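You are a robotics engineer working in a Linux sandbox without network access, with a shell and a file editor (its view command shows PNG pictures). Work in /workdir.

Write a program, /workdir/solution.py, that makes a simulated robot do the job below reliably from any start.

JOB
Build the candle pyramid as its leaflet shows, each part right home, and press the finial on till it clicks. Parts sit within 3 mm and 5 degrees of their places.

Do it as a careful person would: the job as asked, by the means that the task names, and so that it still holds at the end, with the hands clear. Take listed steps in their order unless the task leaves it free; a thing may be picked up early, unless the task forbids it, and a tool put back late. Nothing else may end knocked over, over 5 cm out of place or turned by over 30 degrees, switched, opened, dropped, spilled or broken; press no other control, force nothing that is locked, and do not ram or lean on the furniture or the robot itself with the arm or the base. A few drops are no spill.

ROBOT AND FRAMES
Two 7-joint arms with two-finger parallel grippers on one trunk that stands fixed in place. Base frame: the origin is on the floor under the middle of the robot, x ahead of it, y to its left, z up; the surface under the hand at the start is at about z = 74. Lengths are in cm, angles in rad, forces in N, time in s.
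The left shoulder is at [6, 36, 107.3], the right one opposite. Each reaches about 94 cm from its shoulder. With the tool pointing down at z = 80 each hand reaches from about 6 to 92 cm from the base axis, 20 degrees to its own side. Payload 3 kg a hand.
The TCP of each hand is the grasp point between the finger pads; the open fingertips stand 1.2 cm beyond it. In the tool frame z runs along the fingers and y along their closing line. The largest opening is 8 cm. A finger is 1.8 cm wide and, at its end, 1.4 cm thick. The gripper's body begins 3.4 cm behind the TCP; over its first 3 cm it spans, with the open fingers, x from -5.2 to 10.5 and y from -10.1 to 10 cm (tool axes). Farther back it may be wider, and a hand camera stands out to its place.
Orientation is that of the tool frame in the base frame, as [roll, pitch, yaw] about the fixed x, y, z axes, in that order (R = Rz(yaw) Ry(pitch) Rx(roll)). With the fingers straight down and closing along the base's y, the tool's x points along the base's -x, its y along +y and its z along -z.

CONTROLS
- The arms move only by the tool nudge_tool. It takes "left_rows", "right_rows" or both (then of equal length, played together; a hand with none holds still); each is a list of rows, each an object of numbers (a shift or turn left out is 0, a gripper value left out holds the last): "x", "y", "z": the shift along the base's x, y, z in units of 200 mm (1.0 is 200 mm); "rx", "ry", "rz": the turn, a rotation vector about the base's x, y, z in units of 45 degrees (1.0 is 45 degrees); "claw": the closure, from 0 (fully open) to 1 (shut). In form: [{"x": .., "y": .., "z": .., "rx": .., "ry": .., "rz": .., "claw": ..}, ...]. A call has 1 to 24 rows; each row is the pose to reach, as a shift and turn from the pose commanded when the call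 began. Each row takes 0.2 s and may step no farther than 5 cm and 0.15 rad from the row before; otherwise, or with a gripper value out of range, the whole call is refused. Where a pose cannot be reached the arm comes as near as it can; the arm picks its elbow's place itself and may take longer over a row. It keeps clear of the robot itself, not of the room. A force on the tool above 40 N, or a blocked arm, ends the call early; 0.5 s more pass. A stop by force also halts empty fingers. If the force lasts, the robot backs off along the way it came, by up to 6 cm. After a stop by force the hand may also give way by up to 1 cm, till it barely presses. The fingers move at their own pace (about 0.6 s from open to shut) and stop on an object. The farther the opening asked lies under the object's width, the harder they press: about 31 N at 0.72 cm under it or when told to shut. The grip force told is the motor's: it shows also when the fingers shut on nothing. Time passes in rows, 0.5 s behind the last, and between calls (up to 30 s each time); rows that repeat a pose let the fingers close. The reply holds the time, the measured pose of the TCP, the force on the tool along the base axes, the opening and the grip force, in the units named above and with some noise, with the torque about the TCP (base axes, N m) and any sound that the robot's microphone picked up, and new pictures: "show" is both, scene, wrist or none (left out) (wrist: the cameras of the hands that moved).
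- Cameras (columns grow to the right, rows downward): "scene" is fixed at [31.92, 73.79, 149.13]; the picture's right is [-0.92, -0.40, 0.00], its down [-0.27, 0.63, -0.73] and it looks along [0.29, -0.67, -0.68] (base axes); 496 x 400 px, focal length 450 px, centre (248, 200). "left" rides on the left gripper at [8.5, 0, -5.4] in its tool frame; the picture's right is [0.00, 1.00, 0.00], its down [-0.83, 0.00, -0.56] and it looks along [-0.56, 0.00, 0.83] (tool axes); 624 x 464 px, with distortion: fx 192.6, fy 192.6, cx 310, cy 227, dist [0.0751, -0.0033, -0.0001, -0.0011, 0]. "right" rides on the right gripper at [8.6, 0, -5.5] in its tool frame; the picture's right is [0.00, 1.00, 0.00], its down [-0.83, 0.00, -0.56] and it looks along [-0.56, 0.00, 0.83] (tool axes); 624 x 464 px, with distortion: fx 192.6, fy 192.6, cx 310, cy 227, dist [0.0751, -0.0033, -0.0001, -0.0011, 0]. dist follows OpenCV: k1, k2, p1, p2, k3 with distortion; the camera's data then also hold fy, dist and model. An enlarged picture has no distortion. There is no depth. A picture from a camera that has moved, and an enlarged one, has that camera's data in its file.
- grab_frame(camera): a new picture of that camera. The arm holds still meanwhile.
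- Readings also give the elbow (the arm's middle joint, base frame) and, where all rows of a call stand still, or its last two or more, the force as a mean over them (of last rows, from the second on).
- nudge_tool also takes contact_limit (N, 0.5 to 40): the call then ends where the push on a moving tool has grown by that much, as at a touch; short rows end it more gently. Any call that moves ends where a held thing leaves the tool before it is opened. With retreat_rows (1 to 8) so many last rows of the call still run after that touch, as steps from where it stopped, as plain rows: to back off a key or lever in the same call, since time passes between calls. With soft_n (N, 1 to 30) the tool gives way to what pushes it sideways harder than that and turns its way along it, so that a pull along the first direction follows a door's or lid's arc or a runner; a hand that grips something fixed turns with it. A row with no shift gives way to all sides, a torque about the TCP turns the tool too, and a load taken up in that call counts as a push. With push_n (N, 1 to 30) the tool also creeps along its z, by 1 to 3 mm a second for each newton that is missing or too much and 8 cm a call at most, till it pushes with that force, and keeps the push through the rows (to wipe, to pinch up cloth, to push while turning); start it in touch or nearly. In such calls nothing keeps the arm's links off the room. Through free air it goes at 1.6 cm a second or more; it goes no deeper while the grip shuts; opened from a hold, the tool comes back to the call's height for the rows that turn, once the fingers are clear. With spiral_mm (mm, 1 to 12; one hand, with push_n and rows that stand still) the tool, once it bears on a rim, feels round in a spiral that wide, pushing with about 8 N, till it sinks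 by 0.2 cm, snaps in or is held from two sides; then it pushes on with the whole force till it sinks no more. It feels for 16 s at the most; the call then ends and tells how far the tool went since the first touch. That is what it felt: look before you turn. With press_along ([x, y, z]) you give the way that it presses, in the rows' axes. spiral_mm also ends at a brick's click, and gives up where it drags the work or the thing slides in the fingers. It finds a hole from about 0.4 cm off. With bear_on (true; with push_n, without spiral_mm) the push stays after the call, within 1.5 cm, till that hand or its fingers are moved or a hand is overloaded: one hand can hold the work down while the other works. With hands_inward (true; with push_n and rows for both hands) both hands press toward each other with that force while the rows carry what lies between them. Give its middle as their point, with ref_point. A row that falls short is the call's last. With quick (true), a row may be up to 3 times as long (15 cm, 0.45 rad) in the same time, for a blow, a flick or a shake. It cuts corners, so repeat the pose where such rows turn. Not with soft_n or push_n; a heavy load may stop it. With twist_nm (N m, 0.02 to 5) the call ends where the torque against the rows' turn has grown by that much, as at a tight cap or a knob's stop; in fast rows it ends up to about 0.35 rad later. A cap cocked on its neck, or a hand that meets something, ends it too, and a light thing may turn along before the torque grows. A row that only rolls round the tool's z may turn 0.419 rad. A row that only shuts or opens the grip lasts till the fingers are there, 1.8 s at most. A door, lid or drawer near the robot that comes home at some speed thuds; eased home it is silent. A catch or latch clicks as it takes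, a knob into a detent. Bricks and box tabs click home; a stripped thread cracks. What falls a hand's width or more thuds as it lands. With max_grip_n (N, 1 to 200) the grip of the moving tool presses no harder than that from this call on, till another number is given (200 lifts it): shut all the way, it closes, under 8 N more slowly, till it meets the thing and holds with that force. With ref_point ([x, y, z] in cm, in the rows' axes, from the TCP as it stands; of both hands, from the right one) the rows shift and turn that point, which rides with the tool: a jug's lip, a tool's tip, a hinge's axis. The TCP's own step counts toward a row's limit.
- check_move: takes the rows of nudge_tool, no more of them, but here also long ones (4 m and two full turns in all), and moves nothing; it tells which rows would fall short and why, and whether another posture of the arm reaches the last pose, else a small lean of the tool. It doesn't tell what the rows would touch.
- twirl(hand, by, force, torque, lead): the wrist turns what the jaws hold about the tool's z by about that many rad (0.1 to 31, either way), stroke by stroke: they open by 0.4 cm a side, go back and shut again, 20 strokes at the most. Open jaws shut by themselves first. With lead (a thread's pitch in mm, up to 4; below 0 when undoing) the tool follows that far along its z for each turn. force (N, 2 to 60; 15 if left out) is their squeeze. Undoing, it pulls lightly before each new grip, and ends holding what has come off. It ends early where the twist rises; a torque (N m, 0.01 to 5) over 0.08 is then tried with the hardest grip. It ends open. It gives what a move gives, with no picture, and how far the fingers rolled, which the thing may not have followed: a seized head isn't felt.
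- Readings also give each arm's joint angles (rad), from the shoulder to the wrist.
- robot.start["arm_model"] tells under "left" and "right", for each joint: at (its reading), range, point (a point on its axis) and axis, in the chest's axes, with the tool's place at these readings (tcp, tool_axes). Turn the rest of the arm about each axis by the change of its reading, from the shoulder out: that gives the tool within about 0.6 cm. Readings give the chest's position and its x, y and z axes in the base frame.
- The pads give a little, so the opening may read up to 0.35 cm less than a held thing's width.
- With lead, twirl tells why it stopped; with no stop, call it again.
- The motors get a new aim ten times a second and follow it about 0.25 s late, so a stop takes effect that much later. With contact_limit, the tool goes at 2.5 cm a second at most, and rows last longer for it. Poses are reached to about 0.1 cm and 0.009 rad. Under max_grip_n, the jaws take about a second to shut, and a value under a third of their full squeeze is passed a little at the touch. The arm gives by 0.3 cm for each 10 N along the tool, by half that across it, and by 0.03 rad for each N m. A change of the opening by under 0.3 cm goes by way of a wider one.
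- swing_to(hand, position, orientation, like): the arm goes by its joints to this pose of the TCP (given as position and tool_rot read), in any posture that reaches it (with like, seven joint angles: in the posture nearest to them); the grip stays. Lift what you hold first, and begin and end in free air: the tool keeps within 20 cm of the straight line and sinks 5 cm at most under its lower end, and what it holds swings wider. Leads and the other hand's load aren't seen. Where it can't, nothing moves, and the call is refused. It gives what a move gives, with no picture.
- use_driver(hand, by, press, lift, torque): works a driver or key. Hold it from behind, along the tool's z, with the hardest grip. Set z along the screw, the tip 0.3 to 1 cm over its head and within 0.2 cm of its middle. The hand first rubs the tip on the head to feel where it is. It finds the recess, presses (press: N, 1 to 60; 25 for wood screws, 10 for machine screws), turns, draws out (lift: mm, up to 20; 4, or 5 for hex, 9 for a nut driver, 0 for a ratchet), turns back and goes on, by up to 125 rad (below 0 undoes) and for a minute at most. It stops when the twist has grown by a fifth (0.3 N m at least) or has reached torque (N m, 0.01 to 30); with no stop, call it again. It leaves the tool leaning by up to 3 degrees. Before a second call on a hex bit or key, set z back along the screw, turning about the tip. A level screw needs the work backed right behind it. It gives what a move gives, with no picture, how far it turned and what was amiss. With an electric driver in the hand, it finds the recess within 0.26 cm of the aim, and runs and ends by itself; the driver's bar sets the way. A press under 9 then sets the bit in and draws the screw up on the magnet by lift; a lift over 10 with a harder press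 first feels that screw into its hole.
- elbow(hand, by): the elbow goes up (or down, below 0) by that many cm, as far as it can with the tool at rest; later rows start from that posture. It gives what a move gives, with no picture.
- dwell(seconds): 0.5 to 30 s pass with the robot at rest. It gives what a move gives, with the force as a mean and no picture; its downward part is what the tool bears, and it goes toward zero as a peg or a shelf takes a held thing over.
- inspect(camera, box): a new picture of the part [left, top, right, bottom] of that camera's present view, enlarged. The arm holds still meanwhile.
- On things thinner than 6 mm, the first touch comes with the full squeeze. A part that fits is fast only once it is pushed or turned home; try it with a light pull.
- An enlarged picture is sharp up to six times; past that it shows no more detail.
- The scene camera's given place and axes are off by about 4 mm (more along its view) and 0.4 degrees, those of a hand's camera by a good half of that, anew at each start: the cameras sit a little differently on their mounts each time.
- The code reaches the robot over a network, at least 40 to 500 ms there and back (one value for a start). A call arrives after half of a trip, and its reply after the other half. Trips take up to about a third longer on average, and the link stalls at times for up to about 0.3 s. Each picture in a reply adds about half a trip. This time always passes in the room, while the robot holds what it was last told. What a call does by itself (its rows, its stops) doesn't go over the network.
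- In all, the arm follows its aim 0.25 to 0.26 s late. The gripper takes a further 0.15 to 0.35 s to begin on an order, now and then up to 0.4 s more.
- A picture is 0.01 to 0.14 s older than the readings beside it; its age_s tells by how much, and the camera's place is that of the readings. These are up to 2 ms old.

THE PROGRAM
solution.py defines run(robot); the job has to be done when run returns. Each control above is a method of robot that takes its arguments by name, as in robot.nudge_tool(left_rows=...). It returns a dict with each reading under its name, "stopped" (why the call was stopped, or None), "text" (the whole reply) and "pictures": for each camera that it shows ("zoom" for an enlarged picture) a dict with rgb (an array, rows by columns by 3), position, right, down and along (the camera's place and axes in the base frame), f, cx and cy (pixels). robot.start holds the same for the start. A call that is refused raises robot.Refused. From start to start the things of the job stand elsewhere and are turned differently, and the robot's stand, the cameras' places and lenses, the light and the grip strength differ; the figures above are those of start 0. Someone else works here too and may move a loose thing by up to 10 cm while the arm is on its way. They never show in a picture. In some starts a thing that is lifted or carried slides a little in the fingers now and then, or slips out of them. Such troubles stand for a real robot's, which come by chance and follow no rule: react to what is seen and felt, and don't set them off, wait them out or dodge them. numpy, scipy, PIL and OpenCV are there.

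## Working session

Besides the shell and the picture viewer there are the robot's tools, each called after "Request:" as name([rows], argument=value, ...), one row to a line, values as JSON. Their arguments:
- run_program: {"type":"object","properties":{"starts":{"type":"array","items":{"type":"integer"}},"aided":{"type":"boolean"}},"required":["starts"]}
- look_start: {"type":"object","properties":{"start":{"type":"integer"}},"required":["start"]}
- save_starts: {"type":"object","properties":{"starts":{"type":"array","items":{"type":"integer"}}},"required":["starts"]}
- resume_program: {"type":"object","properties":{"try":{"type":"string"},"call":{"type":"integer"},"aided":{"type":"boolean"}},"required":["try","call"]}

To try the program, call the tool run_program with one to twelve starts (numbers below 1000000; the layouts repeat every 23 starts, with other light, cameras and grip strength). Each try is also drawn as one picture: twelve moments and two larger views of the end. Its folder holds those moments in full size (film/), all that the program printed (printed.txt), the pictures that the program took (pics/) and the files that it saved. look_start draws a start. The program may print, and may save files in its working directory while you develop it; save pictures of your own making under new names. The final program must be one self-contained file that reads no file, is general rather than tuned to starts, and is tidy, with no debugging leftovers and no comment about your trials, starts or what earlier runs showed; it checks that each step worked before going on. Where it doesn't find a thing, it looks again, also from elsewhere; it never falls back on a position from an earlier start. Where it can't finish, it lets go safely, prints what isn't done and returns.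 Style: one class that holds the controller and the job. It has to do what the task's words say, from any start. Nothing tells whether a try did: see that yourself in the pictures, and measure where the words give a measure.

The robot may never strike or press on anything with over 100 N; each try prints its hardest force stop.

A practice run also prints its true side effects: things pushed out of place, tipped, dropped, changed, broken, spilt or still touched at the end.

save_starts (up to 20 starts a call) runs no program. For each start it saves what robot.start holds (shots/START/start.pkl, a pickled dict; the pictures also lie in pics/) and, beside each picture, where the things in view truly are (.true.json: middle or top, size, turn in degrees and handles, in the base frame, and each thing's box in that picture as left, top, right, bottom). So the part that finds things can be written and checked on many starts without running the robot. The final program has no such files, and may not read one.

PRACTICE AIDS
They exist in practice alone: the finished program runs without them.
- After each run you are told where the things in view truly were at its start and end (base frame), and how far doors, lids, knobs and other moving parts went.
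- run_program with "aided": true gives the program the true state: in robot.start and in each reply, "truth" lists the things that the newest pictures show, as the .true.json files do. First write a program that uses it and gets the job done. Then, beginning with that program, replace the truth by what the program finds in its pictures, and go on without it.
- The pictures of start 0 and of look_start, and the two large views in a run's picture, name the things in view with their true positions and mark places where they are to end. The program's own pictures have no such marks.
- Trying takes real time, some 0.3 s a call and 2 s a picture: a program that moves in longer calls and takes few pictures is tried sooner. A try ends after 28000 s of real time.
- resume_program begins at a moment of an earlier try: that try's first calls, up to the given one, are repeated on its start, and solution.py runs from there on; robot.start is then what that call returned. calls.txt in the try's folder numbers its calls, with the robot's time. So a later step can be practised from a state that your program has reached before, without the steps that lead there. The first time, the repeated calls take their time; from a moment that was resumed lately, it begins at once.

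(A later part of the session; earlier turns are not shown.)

```bash
cd /workdir; cat src/30_edges.py src/40_search.py
```

```text
# ---------------------------------------------------------------- fitting a shape to pictures
def pixels_of(view, points):
    """Image coordinates and depths of points in a view."""
    local = (points - view.place[:3, 3]) @ view.place[:3, :3]
    depth = np.maximum(local[..., 2], 0.5)
    return view.f * local[..., :2] / depth[..., None] + view.centre, depth


def in_picture(view, pixels, border=2):
    return np.all((pixels >= border) & (pixels <= np.array(view.image.shape[1::-1]) - 1 - border), -1)


def sampled(image, pixels):
    flat = pixels.reshape(-1, pixels.shape[-2], 2).astype(np.float32)
    values = cv2.remap(image, flat, None, cv2.INTER_LINEAR, borderMode=cv2.BORDER_REPLICATE)
    return values.reshape(pixels.shape[:-1] + image.shape[2:])


def edge_matches(view, shape, place, index, reach):
    """The strongest picture edges within reach (cm) across each of the shape's edge samples."""
    points = moved(place, shape.edges[index, 0])
    pixels, depth = pixels_of(view, points)
    along = pixels_of(view, points + 0.01 * shape.edges[index, 1] @ place[:3, :3].T)[0] - pixels
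    good = in_picture(view, pixels, 4) & (length(along) * depth / view.f > 0.0025)
    if good.sum() < 6:
        return None
    points, pixels, along, cell = points[good], pixels[good], unit(along[good]), depth[good] / view.f
    across = along[:, ::-1] * [-1, 1]
    stride = max(1.0, reach / np.median(cell) / 24)
    count = int(reach / np.median(cell) / stride) + 4
    offsets = np.arange(-count, count + 1) * stride
    line = pixels[:, None] + offsets[:, None] * across[:, None]
    tones = np.mean([sampled(view.image, line + k * 1.5 * along[:, None]) for k in (-1, 0, 1)], 0)
    slope = length(tones[:, 2:] - tones[:, :-2])
    before, peak, after = slope[:, :-2], slope[:, 1:-1], slope[:, 2:]
    strength = peak / (tones[:, 2:-2].mean(-1) + 40) * ((peak > before) & (peak >= after))
    found = offsets[2:-2] + stride * 0.5 * (before - after) / np.minimum(before + after - 2 * peak, -1e-6)
    best = np.argsort(-strength, 1)[:, :5]
    strength, found = np.take_along_axis(strength, best, 1), np.take_along_axis(found, best, 1)
    normals = np.c_[across, -((pixels - view.centre) * across).sum(1) / view.f] @ view.place[:3, :3].T
    return Record(points=points, normals=normals, offsets=found * cell[:, None], cell=cell, index=index[good],
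                  weights=strength ** 2 / (strength ** 2 + 0.09 ** 2))


def nearest_edges(matches, expected, spread):
    """Soft choice of each sample's edge around the expected offset, as (offset, weight)."""
    spread = np.maximum(spread, 0.7 * matches.cell)
    likely = matches.weights * np.exp(-0.5 * ((matches.offsets - expected[:, None]) / spread[:, None]) ** 2)
    sharp = likely ** 2
    offset = (sharp * matches.offsets).sum(1) / np.maximum(sharp.sum(1), 1e-12)
    return offset, likely.max(1) ** 2 / (likely.max(1) + 0.1) / (spread / 0.02) ** 2


def joined(records):
    return Record(**{key: np.concatenate([vars(r)[key] for r in records]) for key in vars(records[0])})


def pose_rates(matches, origin):
    """How each sample moves across its edge when the shape shifts, or turns about the origin."""
    return np.c_[matches.normals, np.cross(matches.points - origin, matches.normals)]


def solve_matches(matches, rates, stiffness, drift, first, last):
    """The step that best lays the samples on their edges, held back by a prior."""
    step = np.zeros(rates.shape[1])
    for spread in np.geomspace(first, last, 6):
        offset, weight = nearest_edges(matches, rates @ step, spread)
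        weighted = rates.T * weight / 0.06 ** 2
        firmness = weighted @ rates + stiffness
        step = np.linalg.solve(firmness, weighted @ offset - stiffness @ drift)
    return step, firmness


def fit_shape(shape, start, views, others, reach, spreads, about=None):
    """Refines a pose on the views' edges. spreads: how far it may shift along and turn about the axes of a
    pose, by default those of the base frame through its middle."""
    first = middle = pose(moved(start, shape.middle)) if about is None else about
    basis, centring = np.kron(np.eye(2), first[:3, :3]), inverse(start) @ first
    stiffness = basis @ np.diag(1 / np.square(spreads)) @ basis.T
    place, fine = start, False
    for attempt in itertools.count():
        if attempt == 0 or fine:
            shown = [outline_points(shape, place, v.place[:3, 3], [*others, *v.hands]) for v in views]
        found = [edge_matches(v, shape, place, index, reach) for v, index in zip(views, shown)]
        if not any(found):
            return Record(place=start, quality=0.0, qualities=[0.0] * len(views), doubt=np.inf)
        matches = joined([m for m in found if m])
        rates = pose_rates(matches, middle[:3, 3])
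        drift = np.r_[middle[:3, 3] - first[:3, 3], turn_of(middle @ inverse(first))]
        step, firmness = solve_matches(matches, rates, stiffness, drift, reach / 2, max(reach / 6, 0.015))
        origin, middle = middle[:3, 3], shifted(middle, step[:3], step[3:])
        place = middle @ inverse(centring)
        if fine:
            break
        fine, reach = reach < 0.2, reach / 1.8

    def quality(m):
        miss = np.abs(m.offsets - (pose_rates(m, origin) @ step)[:, None])
        return (m.weights * np.exp(-0.5 * (miss / np.maximum(0.035, 0.9 * m.cell[:, None])) ** 2)).max(1).mean()

    return Record(place=place, quality=quality(matches), qualities=[quality(m) if m else 0.0 for m in found],
                  doubt=np.sqrt(np.linalg.eigvalsh(np.linalg.inv(firmness)[:3, :3]).max()), found=found)


def calibrate(arms, views, base):
    """Finds from the base's edges how the cameras sit on the hands and how the arms lie to each other; updates
    the arms and the views, and returns the base's pose."""
    stiffness = np.diag(1 / np.square([2, 2, .2, .003, .003, .1, *[.25, .25, .5, .005, .005, .005] * 2, .06, .06, .06]))
    total = np.r_[np.zeros(6), np.ravel([(a.correction[:3, 3], turn_of(a.correction)) for a in arms]), arms[1].shift]
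    for reach in 1, .7, .5, .3, .2, .12, .1:
        found, rates = [], []
        for view in views:
            eye, k = view.place[:3, 3], view.arm is arms[1]
            matches = edge_matches(view, BASE.shape, base, outline_points(BASE.shape, base, eye, view.hands), reach)
            if matches:
                camera = -pose_rates(matches, eye) @ np.kron(np.eye(2), view.place[:3, :3])
                rates.append(np.c_[pose_rates(matches, base[:3, 3]), camera * (1 - k), camera * k, -matches.normals * k])
                found.append(matches)
        step, _ = solve_matches(joined(found), np.vstack(rates), stiffness, total, reach / 2, max(reach / 6, 0.015))
        total, base = total + step, shifted(base, step[:3], step[3:6])
        arms[0].correction, arms[1].correction = (pose(*values) for values in total[6:18].reshape(2, 2, 3))
        arms[1].shift = total[18:]
        for view in views:
            view.place = shifted(view.given @ view.arm.correction, view.arm.shift)
    for arm in arms:
        own = [view for view in views if view.arm is arm]
        rates = np.vstack([np.c_[view.reading[:3, :3], np.eye(3)] for view in own] + [0.1 * np.eye(6)[3:]])
        offsets = np.ravel([view.given[:3, 3] - view.reading[:3, 3] for view in own] + [np.zeros(3)])
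        arm.bias = np.linalg.lstsq(rates, offsets, rcond=None)[0][3:]
    return base


# ---------------------------------------------------------------- finding a thing in pictures
# Each material's log tones against those of the table top: three means, then three spreads.
TONES = np.array([[.31, -.11, .25, .05, .07, .35], [.44, -.31, -.05, .05, .06, .35], [.47, -.07, -.50, .08, .06, .35],
                  [.69, -.33, -.35, .08, .07, .35], [1.1, .00, -.85, .20, .08, .35], [-.32, -.30, -.45, .10, .08, .35],
                  [.50, -.85, -.25, .09, .22, .50], [.26, .03, .05, .04, .04, .35], [.17, .15, .00, .04, .04, .30],
                  [.00, .00, -.05, .04, .04, .30], [.22, .06, .40, .04, .04, .25]])
TONE_LOW, TONE_CELL, TONE_BINS = np.array([-.6, -1.4, -2.2]), np.array([.032, .032, .22]), (64, 58, 16)
HEADINGS = 8


def affinity_table():
    """For each material and colour code, how well the colour suits it compared with the best material."""
    tones = TONE_LOW + TONE_CELL * (np.indices(TONE_BINS).reshape(3, -1).T + 0.5)
    density = np.array([(1 + np.square((tones - t[:3]) / t[3:]).sum(1) / 5) ** -4 for t in TONES])
    return np.sqrt(density / np.maximum(density.max(0), 0.03)).astype(np.float32)


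AFFINITY = affinity_table()


def log_tones(rgb):
    """Red and blue against green, and green itself, as logarithms."""
    red, green, blue = np.moveaxis(np.log(np.asarray(rgb, np.float32) + 6), -1, 0)
    return np.stack([red - green, blue - green, green], -1)


def table_tone(views):
    """The tone of the green table top, as the commonest greenish one."""
    tones = np.concatenate([log_tones(v.image[::4, ::4]).reshape(-1, 3) for v in views])
    tone = np.median(tones[np.argsort(tones[:, 0])[:len(tones) // 6]], 0)
    for _ in range(3):
        tone = np.median(tones[length(tones[:, :2] - tone[:2]) < 0.08], 0)
    return tone


def colour_codes(view):
    if view.codes is None:
        cells = ((log_tones(view.image) - view.arm.tone - TONE_LOW) / TONE_CELL).astype(np.int32)
        view.codes = np.ravel_multi_index(tuple(np.moveaxis(cells, -1, 0)), TONE_BINS, 'clip').astype(np.uint16)
    return view.codes


def ridge_maps(view):
    """For each heading of an edge's normal, the distance to the nearest such edge in quarter pixels."""
    if view.ridges is None:
        tones = np.log(np.float32(view.image) + 25)
        gx, gy = (cv2.Sobel(tones, cv2.CV_32F, dx, 1 - dx) / 8 for dx in (1, 0))
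        xx, xy, yy = (gx * gx).sum(-1), (gx * gy).sum(-1), (gy * gy).sum(-1)
        angle, slope = 0.5 * np.arctan2(2 * xy, xx - yy), 4000 * np.sqrt(xx + yy)
        ridges = cv2.Canny(np.int16(slope * np.cos(angle)), np.int16(slope * np.sin(angle)), 90, 170, L2gradient=True)
        masks = [(ridges == 0) | (np.abs(wrapped(angle - k * np.pi / HEADINGS, np.pi)) > 0.34) for k in range(HEADINGS)]
        view.ridges = np.uint8([np.minimum(4 * cv2.distanceTransform(np.uint8(m), cv2.DIST_L2, 3), 255) for m in masks])
    return view.ridges


def painted(view, bodies):
    """An image in which each pixel has a bit set for each material of the bodies that lies in its line of sight."""
    layers = {}
    for shape, place in bodies:
        for solid in shape.solids:
            pixels, depth = pixels_of(view, moved(place, solid.corners))
            if np.sum(depth > 1) > 2:
                hull = cv2.convexHull(np.int32(np.clip(pixels[depth > 1], -3000, 3000)))
                layer = layers.setdefault(solid.material, np.zeros(view.image.shape[:2], np.uint8))
                cv2.fillConvexPoly(layer, hull, 1)
    return sum((np.uint16(cv2.dilate(layer, np.ones((3, 3)))) << material for material, layer in layers.items()),
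               np.zeros(view.image.shape[:2], np.uint16))


def mark_known(views, bodies, covers=()):
    """Notes in the views which pixels the known bodies claim, and which are clear of the hands and the covers."""
    for view in views:
        view.claimed = painted(view, [*bodies, *view.hands])
        view.clear = (view.claimed >> STEEL == 0) & (painted(view, covers) == 0)
        view.clear[[0, -1]] = view.clear[:, [0, -1]] = False


def few(count, most):
    return np.random.default_rng(0).permutation(count)[:most]


def read_pixels(view, local):
    """Row, column and whether it is seen, for points in the camera's axes."""
    pixels = view.f * local[..., :2] / np.maximum(local[..., 2:], 0.5) + view.centre + 0.5
    column, row = (np.clip(pixels[..., k], 0, view.image.shape[1 - k] - 1).astype(np.int32) for k in (0, 1))
    return row, column, view.clear[row, column]


def colour_evidence(view, material, row, column):
    """A colour that a known thing accounts for counts for less."""
    return AFFINITY[material, colour_codes(view)[row, column]] * (1 - 0.5 * (view.claimed[row, column] >> material & 1))


def likeness(shape, poses, views, blur=None, samples=40):
    """How well the views show the shape at each pose: by its colours and, given a blur (cm), its edges too."""
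    index = few(len(shape.faces), samples)
    faces, materials = shape.faces[index].astype(np.float32), shape.materials[index]
    index = few(len(shape.edges), 700)
    edges, crease = shape.edges[index].astype(np.float32), shape.crease[index]
    sums = np.zeros((4, len(poses)))
    for view in views:
        local = (inverse(view.place) @ poses).astype(np.float32)
        middle = local[:, :3, :3] @ shape.middle + local[:, :3, 3]
        near = np.flatnonzero(in_picture(view, view.f * middle[:, :2] / np.maximum(middle[:, 2:], 0.5) + view.centre,
                                         -0.5 * view.f * shape.radius / np.maximum(middle[:, 2:], 5)))
        turns, shifts = local[near, :3, :3].transpose(0, 2, 1), local[near, :3, 3]
        eyes = -np.einsum('nij,nj->ni', turns, shifts)

        def facing(samples, k):
            return eyes @ samples[:, k].T - (samples[:, 0] * samples[:, k]).sum(1)

        row, column, seen = read_pixels(view, faces[:, 0] @ turns + shifts[:, None])
        weight = seen * np.maximum(facing(faces, 1), 0) / length(eyes)[:, None]
        sums[:2, near] += (weight * colour_evidence(view, materials, row, column)).sum(1), weight.sum(1)
        if blur:
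            a, b = facing(edges, 2) > 0, facing(edges, 3) > 0
            n, k = np.nonzero(np.where(a & b, crease != 0, (a ^ b) & (crease >= 0)))
            points, along = (edges[k, :2] @ turns[n]).transpose(1, 0, 2)
            points = points + shifts[n]
            along = along[:, :2] * points[:, 2:] - points[:, :2] * along[:, 2:]
            way = np.rint(np.arctan2(along[:, 0], -along[:, 1]) * HEADINGS / np.pi).astype(int) % HEADINGS
            row, column, seen = read_pixels(view, points)
            miss = ridge_maps(view)[way, row, column] * points[:, 2] / (4 * view.f * blur)
            weight = seen * np.where(a & b, 0.4, 1.0)[n, k]
            sums[2:, near] += np.bincount(n, weight / (1 + miss ** 2), len(near)), np.bincount(n, weight, len(near))
    colour = sums[0] / (sums[1] + samples / 25)
    return colour * (sums[2] / (sums[3] + 8) if blur else 1)


def settled(shape, poses, floor):
    """The poses, each raised or lowered till the shape rests on the floor map."""
    points = np.vstack([shape.hull[few(len(shape.hull), 90)], shape.edges[few(len(shape.edges), 40), 0]])
    points = points @ poses[:, :3, :3].transpose(0, 2, 1) + poses[:, None, :3, 3]
    poses = poses.copy()
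    poses[:, 2, 3] += (height_at(floor, points) - points[..., 2]).max(1)
    return poses


def jiggled(shape, poses, spread, spin_spread, count, random):
    """For each pose, itself and count - 1 others near it."""
    turns = random.normal(size=(len(poses), count, 3)) * spread / shape.radius
    turns[..., :2] *= random.random((len(poses), count, 1)) < 0.5
    own = random.normal(size=(len(poses), count, 1)) * spin_spread * UP
    shifts = random.normal(size=turns.shape) * spread * 0.7
    turns[:, 0] = own[:, 0] = shifts[:, 0] = 0
    result = np.repeat(poses, count, 0)
    middles = result[:, :3, :3] @ shape.middle + result[:, :3, 3] + shifts.reshape(-1, 3)
    outer, inner = (Rotation.from_rotvec(t.reshape(-1, 3)).as_matrix() for t in (turns, own))
    result[:, :3, :3] = outer @ result[:, :3, :3] @ inner
    result[:, :3, 3] = middles - result[:, :3, :3] @ shape.middle
    return result


def distinct(kind, poses, scores, count):
    """Indices of the best poses that differ in place or, for up to three at a place, in attitude."""
    marks, chosen = poses[:, :3, :3] @ kind.mark + poses[:, :3, 3], []
    axes = poses[:, :3, 2] if kind.period < 3 else poses[:, :3, :3].reshape(-1, 9) / 1.4
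    for i in np.argsort(-scores):
        close = [j for j in chosen if length(marks[i] - marks[j]) < 0.6 * kind.shape.radius]
        if len(close) < 3 and all(length(axes[i] - axes[j]) > 0.45 for j in close):
            chosen.append(i)
        if len(chosen) == count:
            break
    return chosen


def polished(kind, poses, views, spread, floor=None):
    """The poses after a random search near each, on the floor map if there is one; the best first."""
    random = np.random.default_rng(0)
    for spread in np.geomspace(spread, 0.12, 9):
        poses = jiggled(kind.shape, poses, spread, 0.6 * spread * kind.period * (kind.period < 3.2), 28, random)
        poses = poses if floor is None else settled(kind.shape, poses, floor)
        scores = likeness(kind.shape, poses, views, max(spread, 0.18), 70).reshape(-1, 28)
        poses = poses[28 * np.arange(len(scores)) + scores.argmax(1)]
    return [poses[i] for i in distinct(kind, poses, scores.max(1), len(poses))]


def guesses(kind, views, floor, area, count):
    """Likely poses of a kind of thing that rests on the floor map within the area's cells, best first."""
    shape, stride = kind.shape, max(2, int(kind.shape.radius / 2.5))
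    spots = MAP_ORIGIN + MAP_CELL * stride * np.argwhere(area[::stride, ::stride])
    seeds, scores = [], []
    for rest in kind.rests:
        period = kind.period if abs(rest[2, 2]) > 0.99 and kind.period < 4 else 2 * np.pi
        attitudes = np.array([spin(2 * np.pi * k / 20) @ rest for k in range(max(1, round(20 * period / 2 / np.pi)))])
        attitudes[:, :3, 3] = -attitudes[:, :3, :3] @ kind.mark
        marks = np.c_[spots, height_at(floor, spots) - moved(attitudes[0], shape.hull)[:, 2].min()]
        sums = np.zeros((2, len(marks)))
        for view in views:
            row, column, seen = read_pixels(view, moved(inverse(view.place), marks))
            sums += seen * colour_evidence(view, kind.material, row, column), seen
        likely = sums[0] / (sums[1] + 0.2)
        marks = marks[np.argsort(-likely)[:min(900, np.sum(likely > 0.3))]]
        poses = np.tile(attitudes, (len(marks), 1, 1, 1))
        poses[..., :3, 3] += marks[:, None]
        score = likeness(shape, poses.reshape(-1, 4, 4), views).reshape(poses.shape[:2])
        best = np.arange(len(marks))[:, None], np.argsort(-score, 1)[:, :2]
        seeds += list(poses[best].reshape(-1, 4, 4))
        scores += list(score[best].ravel())
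    if not seeds:
        return []
    poses = np.array(seeds)[np.argsort(scores)[-1500:]]
    spread = 0.25 + 0.07 * shape.radius
    poses = poses[distinct(kind, poses, likeness(shape, poses, views, spread), count)]
    return polished(kind, poses, views, 1.3 * spread, floor)[:count]


def colour_match(shape, place, views, others):
    """The share of the shape's visible faces that has the right colour, and how much of them is visible."""
    index = few(len(shape.faces), 4000)
    points = moved(place, shape.faces[index, 0])
    index = index[np.any([in_picture(view, pixels_of(view, points)[0]) for view in views], 0)][:240]
    points, normals = moved(place, shape.faces[index, 0]), shape.faces[index, 1] @ place[:3, :3].T
    sums = np.array([0, 2.0])
    for view in views:
        eye = view.place[:3, 3]
        row, column, _ = read_pixels(view, moved(inverse(view.place), points))
        weight = np.maximum((unit(eye - points) * normals).sum(1), 0) * in_picture(view, pixels_of(view, points)[0])
        weight[weight > 0] *= ~hidden(points[weight > 0], eye, [(shape, place), *others, *view.hands])
        sums += weight @ AFFINITY[shape.materials[index], colour_codes(view)[row, column]], weight.sum()
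    return sums[0] / sums[1], sums[1] / 60


def judged_fit(shape, start, views, others, spreads, about=None, reach=0.5):
    """A fit in the views that show the shape best, with a score from its edges and its colours."""
    def worth(view):
        pixels, depth = pixels_of(view, points)
        shown = in_picture(view, pixels) & ~hidden(points, view.place[:3, 3], [*others, *view.hands])
        return np.mean(shown * view.f / depth)

    points = moved(start, shape.faces[few(len(shape.faces), 16), 0])
    views = sorted(views, key=worth)[-5:] if len(views) > 5 else views
    fit = fit_shape(shape, start, views, others, reach, spreads, about)
    colour, fit.shown = colour_match(shape, fit.place, views, others)
    fit.score = fit.quality * colour
    return fit


def shares(views, points, *materials):
    """For each material, the share of the views that show it at the points."""
    sums = np.zeros((len(materials) + 1, *points.shape[:-1]), np.float32)
    for view in views:
        row, column, seen = read_pixels(view, moved(np.float32(inverse(view.place)), points))
        codes = colour_codes(view)[row, column]
        sums += [seen * (AFFINITY[material, codes] > 0.7) for material in materials] + [seen]
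    return sums[:-1] / np.maximum(sums[-1], 1)


def map_points(height):
    return np.dstack([MAP_SPOTS, np.full(MAP_SHAPE, height, np.float32)])


def patches(mask, radius, least):
    """The cells, as (column, row), of each patch of a mask that is that wide and has that many cells."""
    _, labels, stats, _ = cv2.connectedComponentsWithStats(cv2.morphologyEx(np.uint8(mask), cv2.MORPH_OPEN, disc(radius)))
    return [cv2.findNonZero(np.uint8(labels == k)) for k in 1 + np.flatnonzero(stats[1:, cv2.CC_STAT_AREA] >= least)]


def table_cells(views, ground):
    """The cells within the outline of the green table top."""
    green = patches(shares(views, map_points(ground), TABLE)[0] > 0.45, 0.75, 500)
    if not green:
        raise RuntimeError('the table is not in sight')
    return cv2.fillConvexPoly(np.zeros(MAP_SHAPE, np.uint8), cv2.convexHull(np.vstack(green)), 1) > 0


def tray_guesses(kind, views, ground, table):
    """Poses of a tray on the patches of felt, the best first."""
    poses = []
    for cells in patches(table & (shares(views, map_points(ground + TRAY_TOP), FELT)[0] > 0.3), 0.5, 3000):
        corners = MAP_ORIGIN + MAP_CELL * cv2.boxPoints(cv2.minAreaRect(cells))[:, ::-1]
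        for k in range(4):
            x, y = corners[k - 1] - corners[k], corners[k - 3] - corners[k]
            for along, across in (x, y), (y, x):
                middle = corners[k] + 16 * unit(along) + 12.5 * unit(across)
                poses += [pose((*middle, ground), (0, 0, np.arctan2(*way[::-1]))) for way in (along, -along)]
    if not poses:
        return []
    scores = likeness(kind.key, np.array(poses), views, samples=200) * likeness(kind.shape, np.array(poses), views, 0.5)
    return [poses[k] for k in np.argsort(-scores)[:3]]


def surface_heights(view, second, ground):
    """For each pixel of a view, the height at which a second view shows the same texture; infinite if at none."""
    def texture(image):
        tones = np.log(np.float32(image).sum(-1) + 30)
        tones -= cv2.blur(tones, (15, 15))
        return tones / np.sqrt(cv2.blur(tones * tones, (15, 15)) + 1e-4)

    pixels = np.dstack(np.indices(view.clear.shape)[::-1])[::2, ::2]
    rays = np.dstack([(pixels - view.centre) / view.f, np.ones(pixels.shape[:2])]) @ view.place[:3, :3].T
    own, other = texture(view.image)[::2, ::2], texture(second.image) * second.clear
    eye, levels = view.place[:3, 3], ground + np.arange(-1, 16, 0.3)
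    matches = np.array([
        cv2.blur(own * sampled(other, pixels_of(second, eye + rays * (level - eye[2]) / rays[..., 2:])[0]), (9, 9))
        for level in levels])
    heights = np.float32(np.where(matches.max(0) > 0.6, levels[matches.argmax(0)], np.inf))
    return cv2.resize(cv2.medianBlur(heights, 5), view.clear.shape[::-1], interpolation=cv2.INTER_NEAREST)


def clutter_map(views, ground, table):
    """The heights of the things on the table that nothing known accounts for, carved by the sight of bare table
    and of lower surfaces."""
    cells = np.argwhere(cv2.erode(np.uint8(table), disc(2))[::2, ::2]) * 2
    heights = np.full(MAP_SHAPE, ground, np.float32)
    for height in ground + np.arange(0.6, 12):
        points = np.c_[MAP_SPOTS[tuple(cells.T)], np.full(len(cells), height)]
        bare, strange = np.zeros((2, len(cells)), int)
        for view in views:
            row, column, seen = read_pixels(view, moved(inverse(view.place), points))
            plain = AFFINITY[[[TABLE], [FELT]], colour_codes(view)[row, column]].max(0) > 0.5
            bare += seen & (plain | (view.surface is not None and view.surface[row, column] < height - 0.6))
            strange += seen * ~plain * np.where(view.claimed[row, column] & ~np.uint16(1 << FELT), -1, 2)
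        cells = cells[(bare == 0) & (strange > 0)]
        heights[tuple(cells.T)] = height + 0.7
    return cv2.morphologyEx(cv2.dilate(heights, np.ones((2, 2))), cv2.MORPH_OPEN, np.ones((5, 5)))
```

```bash
cd /workdir; cat src/50_arms.py src/60_plans.py
```

```text
# ---------------------------------------------------------------- the hands and the arms
FINGER = make_shape(prism(STEEL, [(0, 1.2), (0, -.5), (.9, -2.2), (.9, -3.4), (2.5, -3.4), (2.5, -2.2), (1.5, -.5),
                                  (1.5, 1.2)], -.9, .9, ACROSS_X, .33))
PALM = make_shape(
    prism(STEEL, [(-1.8, -3.4), (-2.3, -10.5), (2.3, -10.5), (1.8, -3.4)], -10.3, 10.3, ACROSS_Y, .6),
    prism(STEEL, [(-1.8, -3.5), (-3.2, -9), (-3.2, -11.3), (3.2, -11.3), (3.2, -9), (1.8, -3.5)], -6, 6, ACROSS_Y, .6))
FITTINGS = make_shape(
    block(STEEL, (-5.2, -2), (-1.7, 1.7), (-8.2, -4.4), step=.6),
    prism(STEEL, [(2.5, -9), (2.5, -10.5), (8, -9.2), (11.1, -6.9), (9.2, -4.8), (7.3, -6.1)], -1.3, 1.3, ACROSS_Y, .6),
    prism(STEEL, circle(4.6, 16), -16, -11.2, step=.8), prism(STEEL, circle(5.5, 16), -26, -16, step=1.5),
    block(STEEL, (-2.5, 2.5), (-9.5, 9.5), (-15.5, -11), step=1))
HAND_BALLS = np.array([(0, 0, -2), (0, -5, -7), (0, 5, -7), (6, 0, -7), (0, 0, -15), (0, 0, -23)], float)
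FOREARM_BALLS = np.array([(-.5, 0), (4, 0), (8, 0), (8, 7), (6, 14), (2, 20), (0, 27), (0, 35)])    # inward, back
BALL, LINK = 7.0, 6.2   # the radius of these balls against the other arm, and against things
FULL_OPENING, WRIST = 8.0, 20.7    # the widest opening, and how far the wrist lies behind the TCP
CAMERA, CAMERA_PITCH = np.array([8.5, 0, -5.4]), 0.98    # its place on the hand, and its dip with the fingers down


def skin(shape, spacing):
    """Points about that far apart on a shape's surface, those on its creases first."""
    points = np.vstack([shape.edges[shape.crease > 0, 0], shape.faces[:, 0]])
    return points[np.unique(np.floor(points / spacing), axis=0, return_index=True)[1]].astype(np.float32)


FINGER_SKIN = np.vstack([FINGER.hull, skin(FINGER, 0.6)])
BODY_SKIN = np.vstack([PALM.hull, FITTINGS.hull, skin(PALM, 1.2), skin(FITTINGS, 1.2)])


def finger_places(opening):
    return [spin(angle) @ pose((0, opening / 2, 0)) for angle in (0, np.pi)]


def finger_skin(opening):
    return np.vstack([moved(place, FINGER_SKIN) for place in finger_places(opening)])


def hand_bodies(tool, opening):
    return [(FINGER, tool @ place) for place in finger_places(opening - 0.1)] + [(PALM, tool), (FITTINGS, tool)]


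def pointing(position, yaw=0.0, tilt=0.0):
    """A tool pose with the fingers down, tilted ahead (camera low) and then turned about the vertical."""
    return pose(position, (0, 0, yaw)) @ pose(turn=(0, np.pi - tilt, 0))


def frame(position, axes):
    place = pose(position)
    place[:3, :3] = Rotation.from_matrix(np.transpose(axes)).as_matrix()
    return place


def tool_pose(name, reply):
    return pose(reply[f'{name}_position'], Rotation.from_euler('xyz', reply[f'{name}_tool_rot']).as_rotvec())


def camera_pose(picture):
    return frame(picture['position'], [picture[axis] for axis in ('right', 'down', 'along')])


def make_arm(name, start):
    """An arm's kinematic model in the base frame and its camera, yet to be calibrated."""
    model, chest = start['arm_model'][name], frame(start['chest position'], start['chest axes'])
    axes, (low, high) = unit(model['axis']) @ chest[:3, :3].T, np.transpose(model['range'])
    margins = np.array([.08, .08, .08, .08, .08, .08, .25])
    picture = start['pictures'][name]
    lens = Record(f=picture['f'], centre=np.array([picture['cx'], picture['cy']]), dist=picture['dist'],
                  size=np.array(np.shape(picture['rgb'])[1::-1]),
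                  mount=inverse(tool_pose(name, start)) @ camera_pose(picture))
    return Record(name=name, side=1 if name == 'left' else -1, at=np.array(model['at']), axes=axes,
                  points=moved(chest, np.array(model['point'])), crosses=np.cross(np.eye(3), axes[:, None]),
                  home=chest @ frame(model['tcp'], model['tool_axes']),
                  low=np.maximum(low + margins, [-9, -9, -9, 0.62, -2.3, 0.2, -9]),
                  high=np.minimum(high - margins, [9, 9, 9, 9, 2.3, 9, 9]),
                  lens=lens, correction=np.eye(4), shift=np.zeros(3), bias=np.zeros(3), tone=None,
                  play=np.zeros(3), load=None, grip=None, failures=[])


def arm_chain(arm, joints):
    """The tool's poses, and each joint's points and axes, for rows of joint angles."""
    turn, shift = np.tile(np.eye(3), (len(joints), 1, 1)), 0
    points, axes = np.empty((2, len(joints), 7, 3))
    for k, angle in enumerate((joints - arm.at).T[..., None, None]):
        points[:, k], axes[:, k] = turn @ arm.points[k] + shift, turn @ arm.axes[k]
        cross = arm.crosses[k]
        turn = turn @ (np.eye(3) + np.sin(angle) * cross + (1 - np.cos(angle)) * (cross @ cross))
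        shift = points[:, k] - turn @ arm.points[k]
    tools = np.tile(np.eye(4), (len(joints), 1, 1))
    tools[:, :3, :3], tools[:, :3, 3] = turn, shift
    return tools @ arm.home, points, axes


def arm_balls(arm, joints):
    """Centres of the balls that cover the forearm and the wrist."""
    _, points, axes = arm_chain(arm, joints)
    wrist, inward, along = points[:, 5], -arm.side * axes[:, 5], axes[:, 4]
    back = along * np.sign(((points[:, 3] - wrist) * along).sum(1, keepdims=True))
    return wrist[:, None] + FOREARM_BALLS @ np.stack([inward, back], 1)


def spread_over(tools, points):
    """Points given in the tool frame, for each of the tool poses."""
    return points @ tools[:, :3, :3].transpose(0, 2, 1) + tools[:, None, :3, 3]


def solve_arm(arm, targets):
    """Joint angles with the elbow up for each tool pose, and their strain (infinite where out of reach)."""
    joints = np.tile(arm.at * [1, 1, 0, 1, 0, 1, 1], (len(targets), 1))
    middle, ease = (arm.low + arm.high) / 2, np.array([1, 1, .6, 1, 1, 1, 3])
    for attempt in range(16):
        tools, points, axes = arm_chain(arm, joints)
        twist = np.cross(tools[:, :3, :3], targets[:, :3, :3], axis=1).sum(2)
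        error = np.c_[(targets[:, :3, 3] - tools[:, :3, 3]) / 40, twist / 2]
        if attempt == 0:
            match = (tools[:, :3, :2] * targets[:, :3, :2]).sum((1, 2))
            joints[:, 6] += np.arctan2((twist * axes[:, 6]).sum(1), match)
            continue
        rates = np.concatenate([np.cross(axes, tools[:, None, :3, 3] - points) / 40, axes], 2)
        pull = -joints * [0, 0, .15, 0, .1, 0, 0] * (attempt < 12)
        eased = rates * ease[:, None]
        wanted = error - np.einsum('njk,nj->nk', rates, pull)
        step = pull + (eased @ np.linalg.solve(rates.transpose(0, 2, 1) @ eased + 0.004 * np.eye(6),
                                               wanted[..., None]))[..., 0]
        joints += step / np.maximum(1, np.abs(step).max(1, keepdims=True) / 0.5)
        joints[:, :6] = np.clip(joints[:, :6], arm.low[:6], arm.high[:6])
    joints[:, 6] = middle[6] + wrapped(joints[:, 6] - middle[6])
    margin = np.minimum(joints - arm.low, arm.high - joints)
    crossed = np.maximum(0, -arm.side * points[:, 5, 1] - 8)
    strain = np.square(np.maximum(0, 1 - margin / 0.4)).sum(1) + 0.2 * joints[:, 4] ** 2 + (crossed / 14) ** 2
    return joints, np.where((length(error) < 0.004) & (margin.min(1) >= 0) & (crossed < 28), strain, np.inf)


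def within_reach(arm, tools):
    """The tool poses, with those that are too far away drawn in towards the shoulder."""
    tools, far = tools.copy(), np.arange(len(tools))
    for _ in range(10):
        joints, strain = solve_arm(arm, tools[far])
        far = far[np.isinf(strain) & (joints[:, 3] < arm.low[3] + 0.15)]
        if not len(far):
            break
        tools[far, :2, 3] -= 1.5 * unit(tools[far, :2, 3] - arm.points[1, :2])
    return tools


# ---------------------------------------------------------------- the leaflet's steps, grips and routes
LEANS = np.radians([0, *np.outer([6, 12, 18, 24, 30, 38, 46, 55, 65, 77, 90], [1, -1]).flat])
PAD_SPOTS = [((0, 0, .35), 0), ((0, 0, .75), .4), ((.4, 0, .8), 3), ((-.4, 0, .8), 3)]    # with the cost of each
ROUND = [(spin(k * np.pi / 12), 0) for k in range(24)]
ENDS = [(np.eye(4), 0), (spin(np.pi), 0)]
FLIPPED = [(pose((0, 0, 13.69), (0, np.pi, 0)) @ turn, .01) for turn, _ in ROUND]
# The jaws roll a vane's square stem flat if it is off by little; beyond that they may wedge it or roll it over.
STEM = pose((0, 0, .575))
ROLLED = [(STEM @ pose(turn=(angle, 0, 0)) @ inverse(STEM), 20 * angle ** 2 if abs(angle) < .4 else 7)
          for angle in np.radians([0, *np.outer([4, 9, 15, 21, 30, 40], [1, -1]).flat])]
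ALIKE, DRAWN = 0.1, 0.35        # the highest cost of an aspect for a part in a rack, and if the rack is drawn in
SKEWS = (.45, -.45, .85, -.85)  # by how much (rad) the closing jaws may swing a lying vane round


def make_step(kind, number, carrier, seats, depth, holds, opening, aspects=ROUND, lean=0.0, rolls=(0,)):
    """Adds to a kind of part: its step's number in the leaflet; its seats on its carrier and how deep it sinks in
    there; its holds as (x, z, width), the best first; the jaws' opening for it; the motions that leave it alike
    to the jaws, each with a cost; the best lean of the tool, and its rolls about the part's x axis."""
    vars(kind).update(number=number, carrier=carrier, seats=seats, depth=depth, holds=holds, opening=opening, lean=lean,
                      rolls=rolls, grips=None, aspects=np.array([aspect for aspect, _ in aspects]),
                      aspect_costs=np.array([cost for _, cost in aspects]))
    return kind


STEPS = [
    make_step(TURNTABLE, 2, BASE, [pose((0, 0, BASE_TOP + .19))], 2.8, [(0, 13.55, 1.2), (0, 11, 1.2), (0, 8, 1.2)], 3.2),
    make_step(TREE, 3, TURNTABLE, PEGS[:1], 1.12, [(0, 1.58, 2.98)], 4.2, lean=.52),
    make_step(TOADSTOOL, 3, TURNTABLE, PEGS[1:2], 1.12, [(0, 3.25, 2.89), (0, 1.1, 2.2)], 4.2, lean=.52),
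    make_step(ACORN, 3, TURNTABLE, PEGS[2:], 1.12, [(0, 2.45, 2.76)], 4.1, lean=.52),
    make_step(CANDLE, 4, BASE, [pose(cup) @ pose((0, 0, .2)) for cup in CUPS], 1.4,
              [(0, 4.4, 1.39), (0, 5.2, 1.39), (0, 3.6, 1.39)], 3),
    make_step(PILLAR, 5, BASE, [pose((x, 0, BASE_TOP - 1.34)) for x in (-7.8, 7.8)], 1.34,
              [(0, 11.5, 1.77), (0, 7.5, 1.79)], 3.4, ROUND + FLIPPED),
    make_step(BAR, 6, BASE, [pose((0, 0, BASE_TOP + 11.01))], 3.3, [(4, .69, 2.4), (5, .69, 2.4), (4, 1.38, 2.4)], 3.8,
              ENDS),
    make_step(HUB, 7, TURNTABLE, [pose((0, 0, SHAFT_TOP))], 2.9, [(0, .9, 5.79)], 7.4),
    make_step(VANE, 8, HUB, SOCKETS, 1.29, [(2.1, .575, 1.16)], 2.3, ROLLED, rolls=(0, np.pi / 2, -np.pi / 2)),
    make_step(FINIAL, 9, HUB, [pose((0, 0, HUB_TOP))], 1.1, [(0, 2.1, 2.2), (0, 1.7, 2.2)], 3.5)]


def cost_of(choice):
    return choice.cost


def is_round(kind):
    """Whether the part may sit on its seat turned any way about its axis."""
    return len(kind.aspects) >= len(ROUND)


def grips_of(kind):
    """The tool's poses in the part's frame at which only the pads touch it, the best first."""
    if kind.grips is None:
        points, kind.grips = skin(kind.shape, 0.3), []
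        for (rank, (x, z, width)), roll, yaw, lean, (spot, cost) in itertools.product(
                enumerate(kind.holds), kind.rolls, (0,) if is_round(kind) else (0, np.pi), LEANS, PAD_SPOTS):
            tool = pose((x, 0, z), (roll, 0, 0)) @ pointing((0, 0, 0), yaw, lean) @ inverse(pose(spot))
            local = moved(inverse(tool), points)
            if (all(shape_distance(FINGER, moved(inverse(p), local)).min() > -0.1 for p in finger_places(width))
                    and all(shape_distance(shape, local).min() > 0.25 for shape in (PALM, FITTINGS))):
                cost += 0.8 * rank + 1.5 * abs(lean - kind.lean) + abs(roll)
                kind.grips.append(Record(tool=tool, width=width, cost=cost))
        kind.grips.sort(key=cost_of)
    return kind.grips


def make_room(heights):
    """The heights that fingers and palm keep above at three grades of ease, and those for travel and the arm."""
    def widened(radius, margin):
        return cv2.dilate(heights, disc(radius)) + margin

    wide = arm = heights
    for inner in np.arange(0, LINK, 0.5):
        wide = cv2.dilate(wide, disc(0.5))
        arm = np.maximum(arm, wide + np.float32(np.sqrt(LINK ** 2 - inner ** 2)))
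    return Record(fingers=[widened(.25, -.25), widened(.5, -.05), widened(1, .15)], travel=widened(3, 2.5),
                  body=[widened(.75, .3), widened(1.25, .6), widened(2.25, 1)], arm=[arm, cv2.dilate(arm, disc(2)) + 1])


def headroom(heights, points):
    return (points[..., 2] - height_at(heights, points)).min(-1)


def ease_of(maps, tools, points):
    """How many of the maps the points keep above, for each tool pose."""
    grades = np.zeros(len(tools), int)
    for first in range(0, len(tools), 200):
        spread = spread_over(tools[first:first + 200].astype(np.float32), points)
        cells = cells_of(spread)
        grades[first:first + 200] = sum((spread[..., 2] > heights[cells]).all(1) for heights in maps)
    return grades


def reach_costs(arms, room, tools, opening):
    """For each arm, the cost of coming down on each of the tool poses from above."""
    shape, tools = tools.shape[:-2], tools.reshape(-1, 4, 4)
    costs = np.full((len(arms), len(tools)), np.inf)
    index = np.flatnonzero((tools[:, 2, 2] < 0.1) & (np.abs(tools[:, 2, 1]) < 0.55))
    ease = ease_of(room.fingers, tools[index], np.float32(finger_skin(opening)))
    index, ease = index[ease > 0], ease[ease > 0]
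    ease = np.minimum(ease, ease_of(room.body, tools[index], BODY_SKIN))
    index, ease = index[ease > 0], ease[ease > 0]
    for k, arm in enumerate(arms if len(index) else ()):
        joints, strain = solve_arm(arm, tools[index])
        high = np.isfinite(strain) & (joints[:, 3] < 1.2)
        strain[high] = np.maximum(strain[high], solve_arm(arm, pose(7 * UP) @ tools[index[high]])[1])
        balls = arm_balls(arm, joints)
        free = sum(headroom(heights, balls) > 0 for heights in room.arm)
        costs[k, index] = strain + np.array([0, 4, 1.2, 0])[ease] + np.array([np.inf, 3, 0])[free]
        for failed in arm.failures:
            costs[k] += 3 * np.exp(-length(tools[:, :3, 3] - failed[:3, 3]) / 3 - turn_between(tools, failed) / 0.6)
    return costs.reshape(len(arms), *shape)


def opening_for(kind, skew):
    return kind.opening + 3 * abs(skew)


def handling(arms, room, kind, places, grips, most=np.inf, skew=0.0):
    """By arm, pose of the part and grip: the least cost of having the hand there, turned by the skew about the
    vertical, and the aspect that gives it, out of those that cost the most or less."""
    index = np.flatnonzero(kind.aspect_costs <= most)
    tools = np.array(places)[:, None, None] @ kind.aspects[index, None] @ np.array([grip.tool for grip in grips])
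    tools[..., :3, :3] = spin(skew)[:3, :3] @ tools[..., :3, :3]
    costs = reach_costs(arms, room, tools, opening_for(kind, skew)) + kind.aspect_costs[index, None]
    return costs.min(2), index[costs.argmin(2)]


def free_skews(kind, place, heights):
    """The skews through which a lying part can swing about its hold without meeting anything."""
    pivot, points = moved(place, np.array([kind.holds[0][0], 0, kind.holds[0][1]])), moved(place, skin(kind.shape, 0.5))
    return [skew for skew in SKEWS
            if all(headroom(heights, pivot + moved(spin(share * skew), points - pivot)) > -0.4 for share in (0.5, 1))]


def is_wedged(arm):
    """Whether the jaws hold a vane's stem by its edges."""
    return arm.load.kind is VANE and arm.opening > VANE.holds[0][2] + 0.12


def rolls_in_jaws(arm):
    """The poses into which the jaws may have rolled the vane that they hold."""
    _, y, z = arm.tool[:3, 1] @ arm.load.place[:3, :3]
    angles = wrapped(np.arctan2(z, y) + np.pi / 4 * is_wedged(arm), np.pi / 2) + np.array([0, -np.pi / 2, np.pi / 2])
    return [arm.load.place @ STEM @ pose(turn=(angle, 0, 0)) @ inverse(STEM) for angle in angles]


def resting_places(kind, heights, table, centre):
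    """Poses in which the part can be laid down on open spots that are neither near the centre nor behind it."""
    level = cv2.morphologyEx(heights, cv2.MORPH_GRADIENT, np.ones((3, 3))) < 0.1
    level &= table & (heights < heights.min() + TRAY_TOP + 0.3)
    space = MAP_CELL * cv2.distanceTransform(np.uint8(level), cv2.DIST_L2, 5) - kind.shape.radius
    space[(space < 0.5) | (length(np.minimum(MAP_SPOTS - centre[:2], (0, np.inf))) < 18 + kind.shape.radius)] = -np.inf
    cells = {np.argmax(np.minimum(space, 5) - 0.12 * length(MAP_SPOTS - (60, y))) for y in (30, 0, -30)}
    places = []
    for cell, rest in itertools.product([c for c in cells if space.flat[c] > 0], kind.rests[bool(kind.slots):]):
        for k in range(1 if is_round(kind) and abs(rest[2, 2]) > 0.99 else 8):
            attitude = spin(k * np.pi / 4) @ rest @ pose(-kind.shape.middle)
            height = heights.flat[cell] - moved(attitude, kind.shape.hull)[:, 2].min()
            places.append(shifted(attitude, (*MAP_SPOTS.reshape(-1, 2)[cell], height)))
    return places


def all_balls(arm, tools, joints):
    """Centres of the balls that cover the hand and the arm, for each tool pose."""
    return np.concatenate([spread_over(tools, HAND_BALLS), arm_balls(arm, joints)], 1)


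def ball_gaps(balls, others):
    """For each set of balls, its gap to the other balls."""
    return length(balls[:, :, None] - others.reshape(-1, 3)).min((1, 2)) - 2 * BALL


def routes(arm, target, points, room, low):
    """Ways from the tool's pose to above the target, straight and bowed, that keep its points over the things."""
    start, share = arm.tool, np.linspace(0, 1, 30)
    ends = solve_arm(arm, np.array([start, target]))[0]
    ends[0, 6] = arm.joints[6] + wrapped(ends[0, 6] - arm.joints[6])
    tools = arm_chain(arm, ends[0] + share[:, None] * (ends[1] - ends[0]))[0]
    errors = turn_of(np.array([start @ inverse(tools[0]), target @ inverse(tools[-1])]))
    tools[:, :3, :3] = Rotation.from_rotvec(np.c_[1 - share, share] @ errors).as_matrix() @ tools[:, :3, :3]
    way = target[:3, 3] - start[:3, 3]
    for bow in (0, .2, -.2, .4, -.4, .6, -.6):
        path = tools.copy()
        path[:, :3, 3] = start[:3, 3] + np.outer(share, way) + np.outer(np.sin(np.pi * share), bow * np.cross(UP, way))
        if low:
            path[:-1, 2, 3] = min(start[2, 3], target[2, 3])
        needed = path[:, 2, 3] - np.minimum(headroom(room.travel, spread_over(path, points)) - 2 * (not low), 0)
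        needed[1:-1] = np.max([needed[:-2], needed[1:-1], needed[2:]], 0)
        path[:, 2, 3] = np.minimum(np.maximum.accumulate(needed), np.maximum.accumulate(needed[::-1])[::-1])
        yield within_reach(arm, path)


def paced(path, pace):
    """Poses along a path, each at most the pace (cm) and an eighth of a radian from the one before."""
    spans = np.maximum(length(np.diff(path[:, :3, 3], axis=0)) / pace, turn_between(path[1:], path[:-1]) / 0.125)
    times = np.r_[0, np.cumsum(spans + 1e-6)]
    steps = np.linspace(0, times[-1], int(times[-1]) + 2)[1:]
    poses = np.tile(np.eye(4), (len(steps), 1, 1))
    poses[:, :3, :3] = Slerp(times, Rotation.from_matrix(path[:, :3, :3]))(steps).as_matrix()
    poses[:, :3, 3] = np.transpose([np.interp(steps, times, path[:, k, 3]) for k in range(3)])
    return poses


def viewpoints(point, distances, elevations):
    """Tool poses from which the hand's camera sees the point clear of the fingers."""
    tools = []
    for distance, elevation, azimuth, (dip, swerve) in itertools.product(
            distances, np.radians(elevations), np.arange(16) * np.pi / 8, [(.2, 0), (.5, 0), (.25, .5), (.25, -.5)]):
        tool = pointing(point + distance * polar(np.cos(elevation), azimuth, np.sin(elevation)),
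                        azimuth + np.pi + swerve, CAMERA_PITCH + dip - elevation)
        tools.append(tool @ pose(-CAMERA))
    return np.array(tools)


def seated_pose(kind, seat, place):
    """The pose on the seat for a part that is now at the place; a round one keeps its spin."""
    if not is_round(kind):
        return seat
    return shifted(levelled(place, seat[:3, 2]), seat[:3, 3] - place[:3, 3])
```

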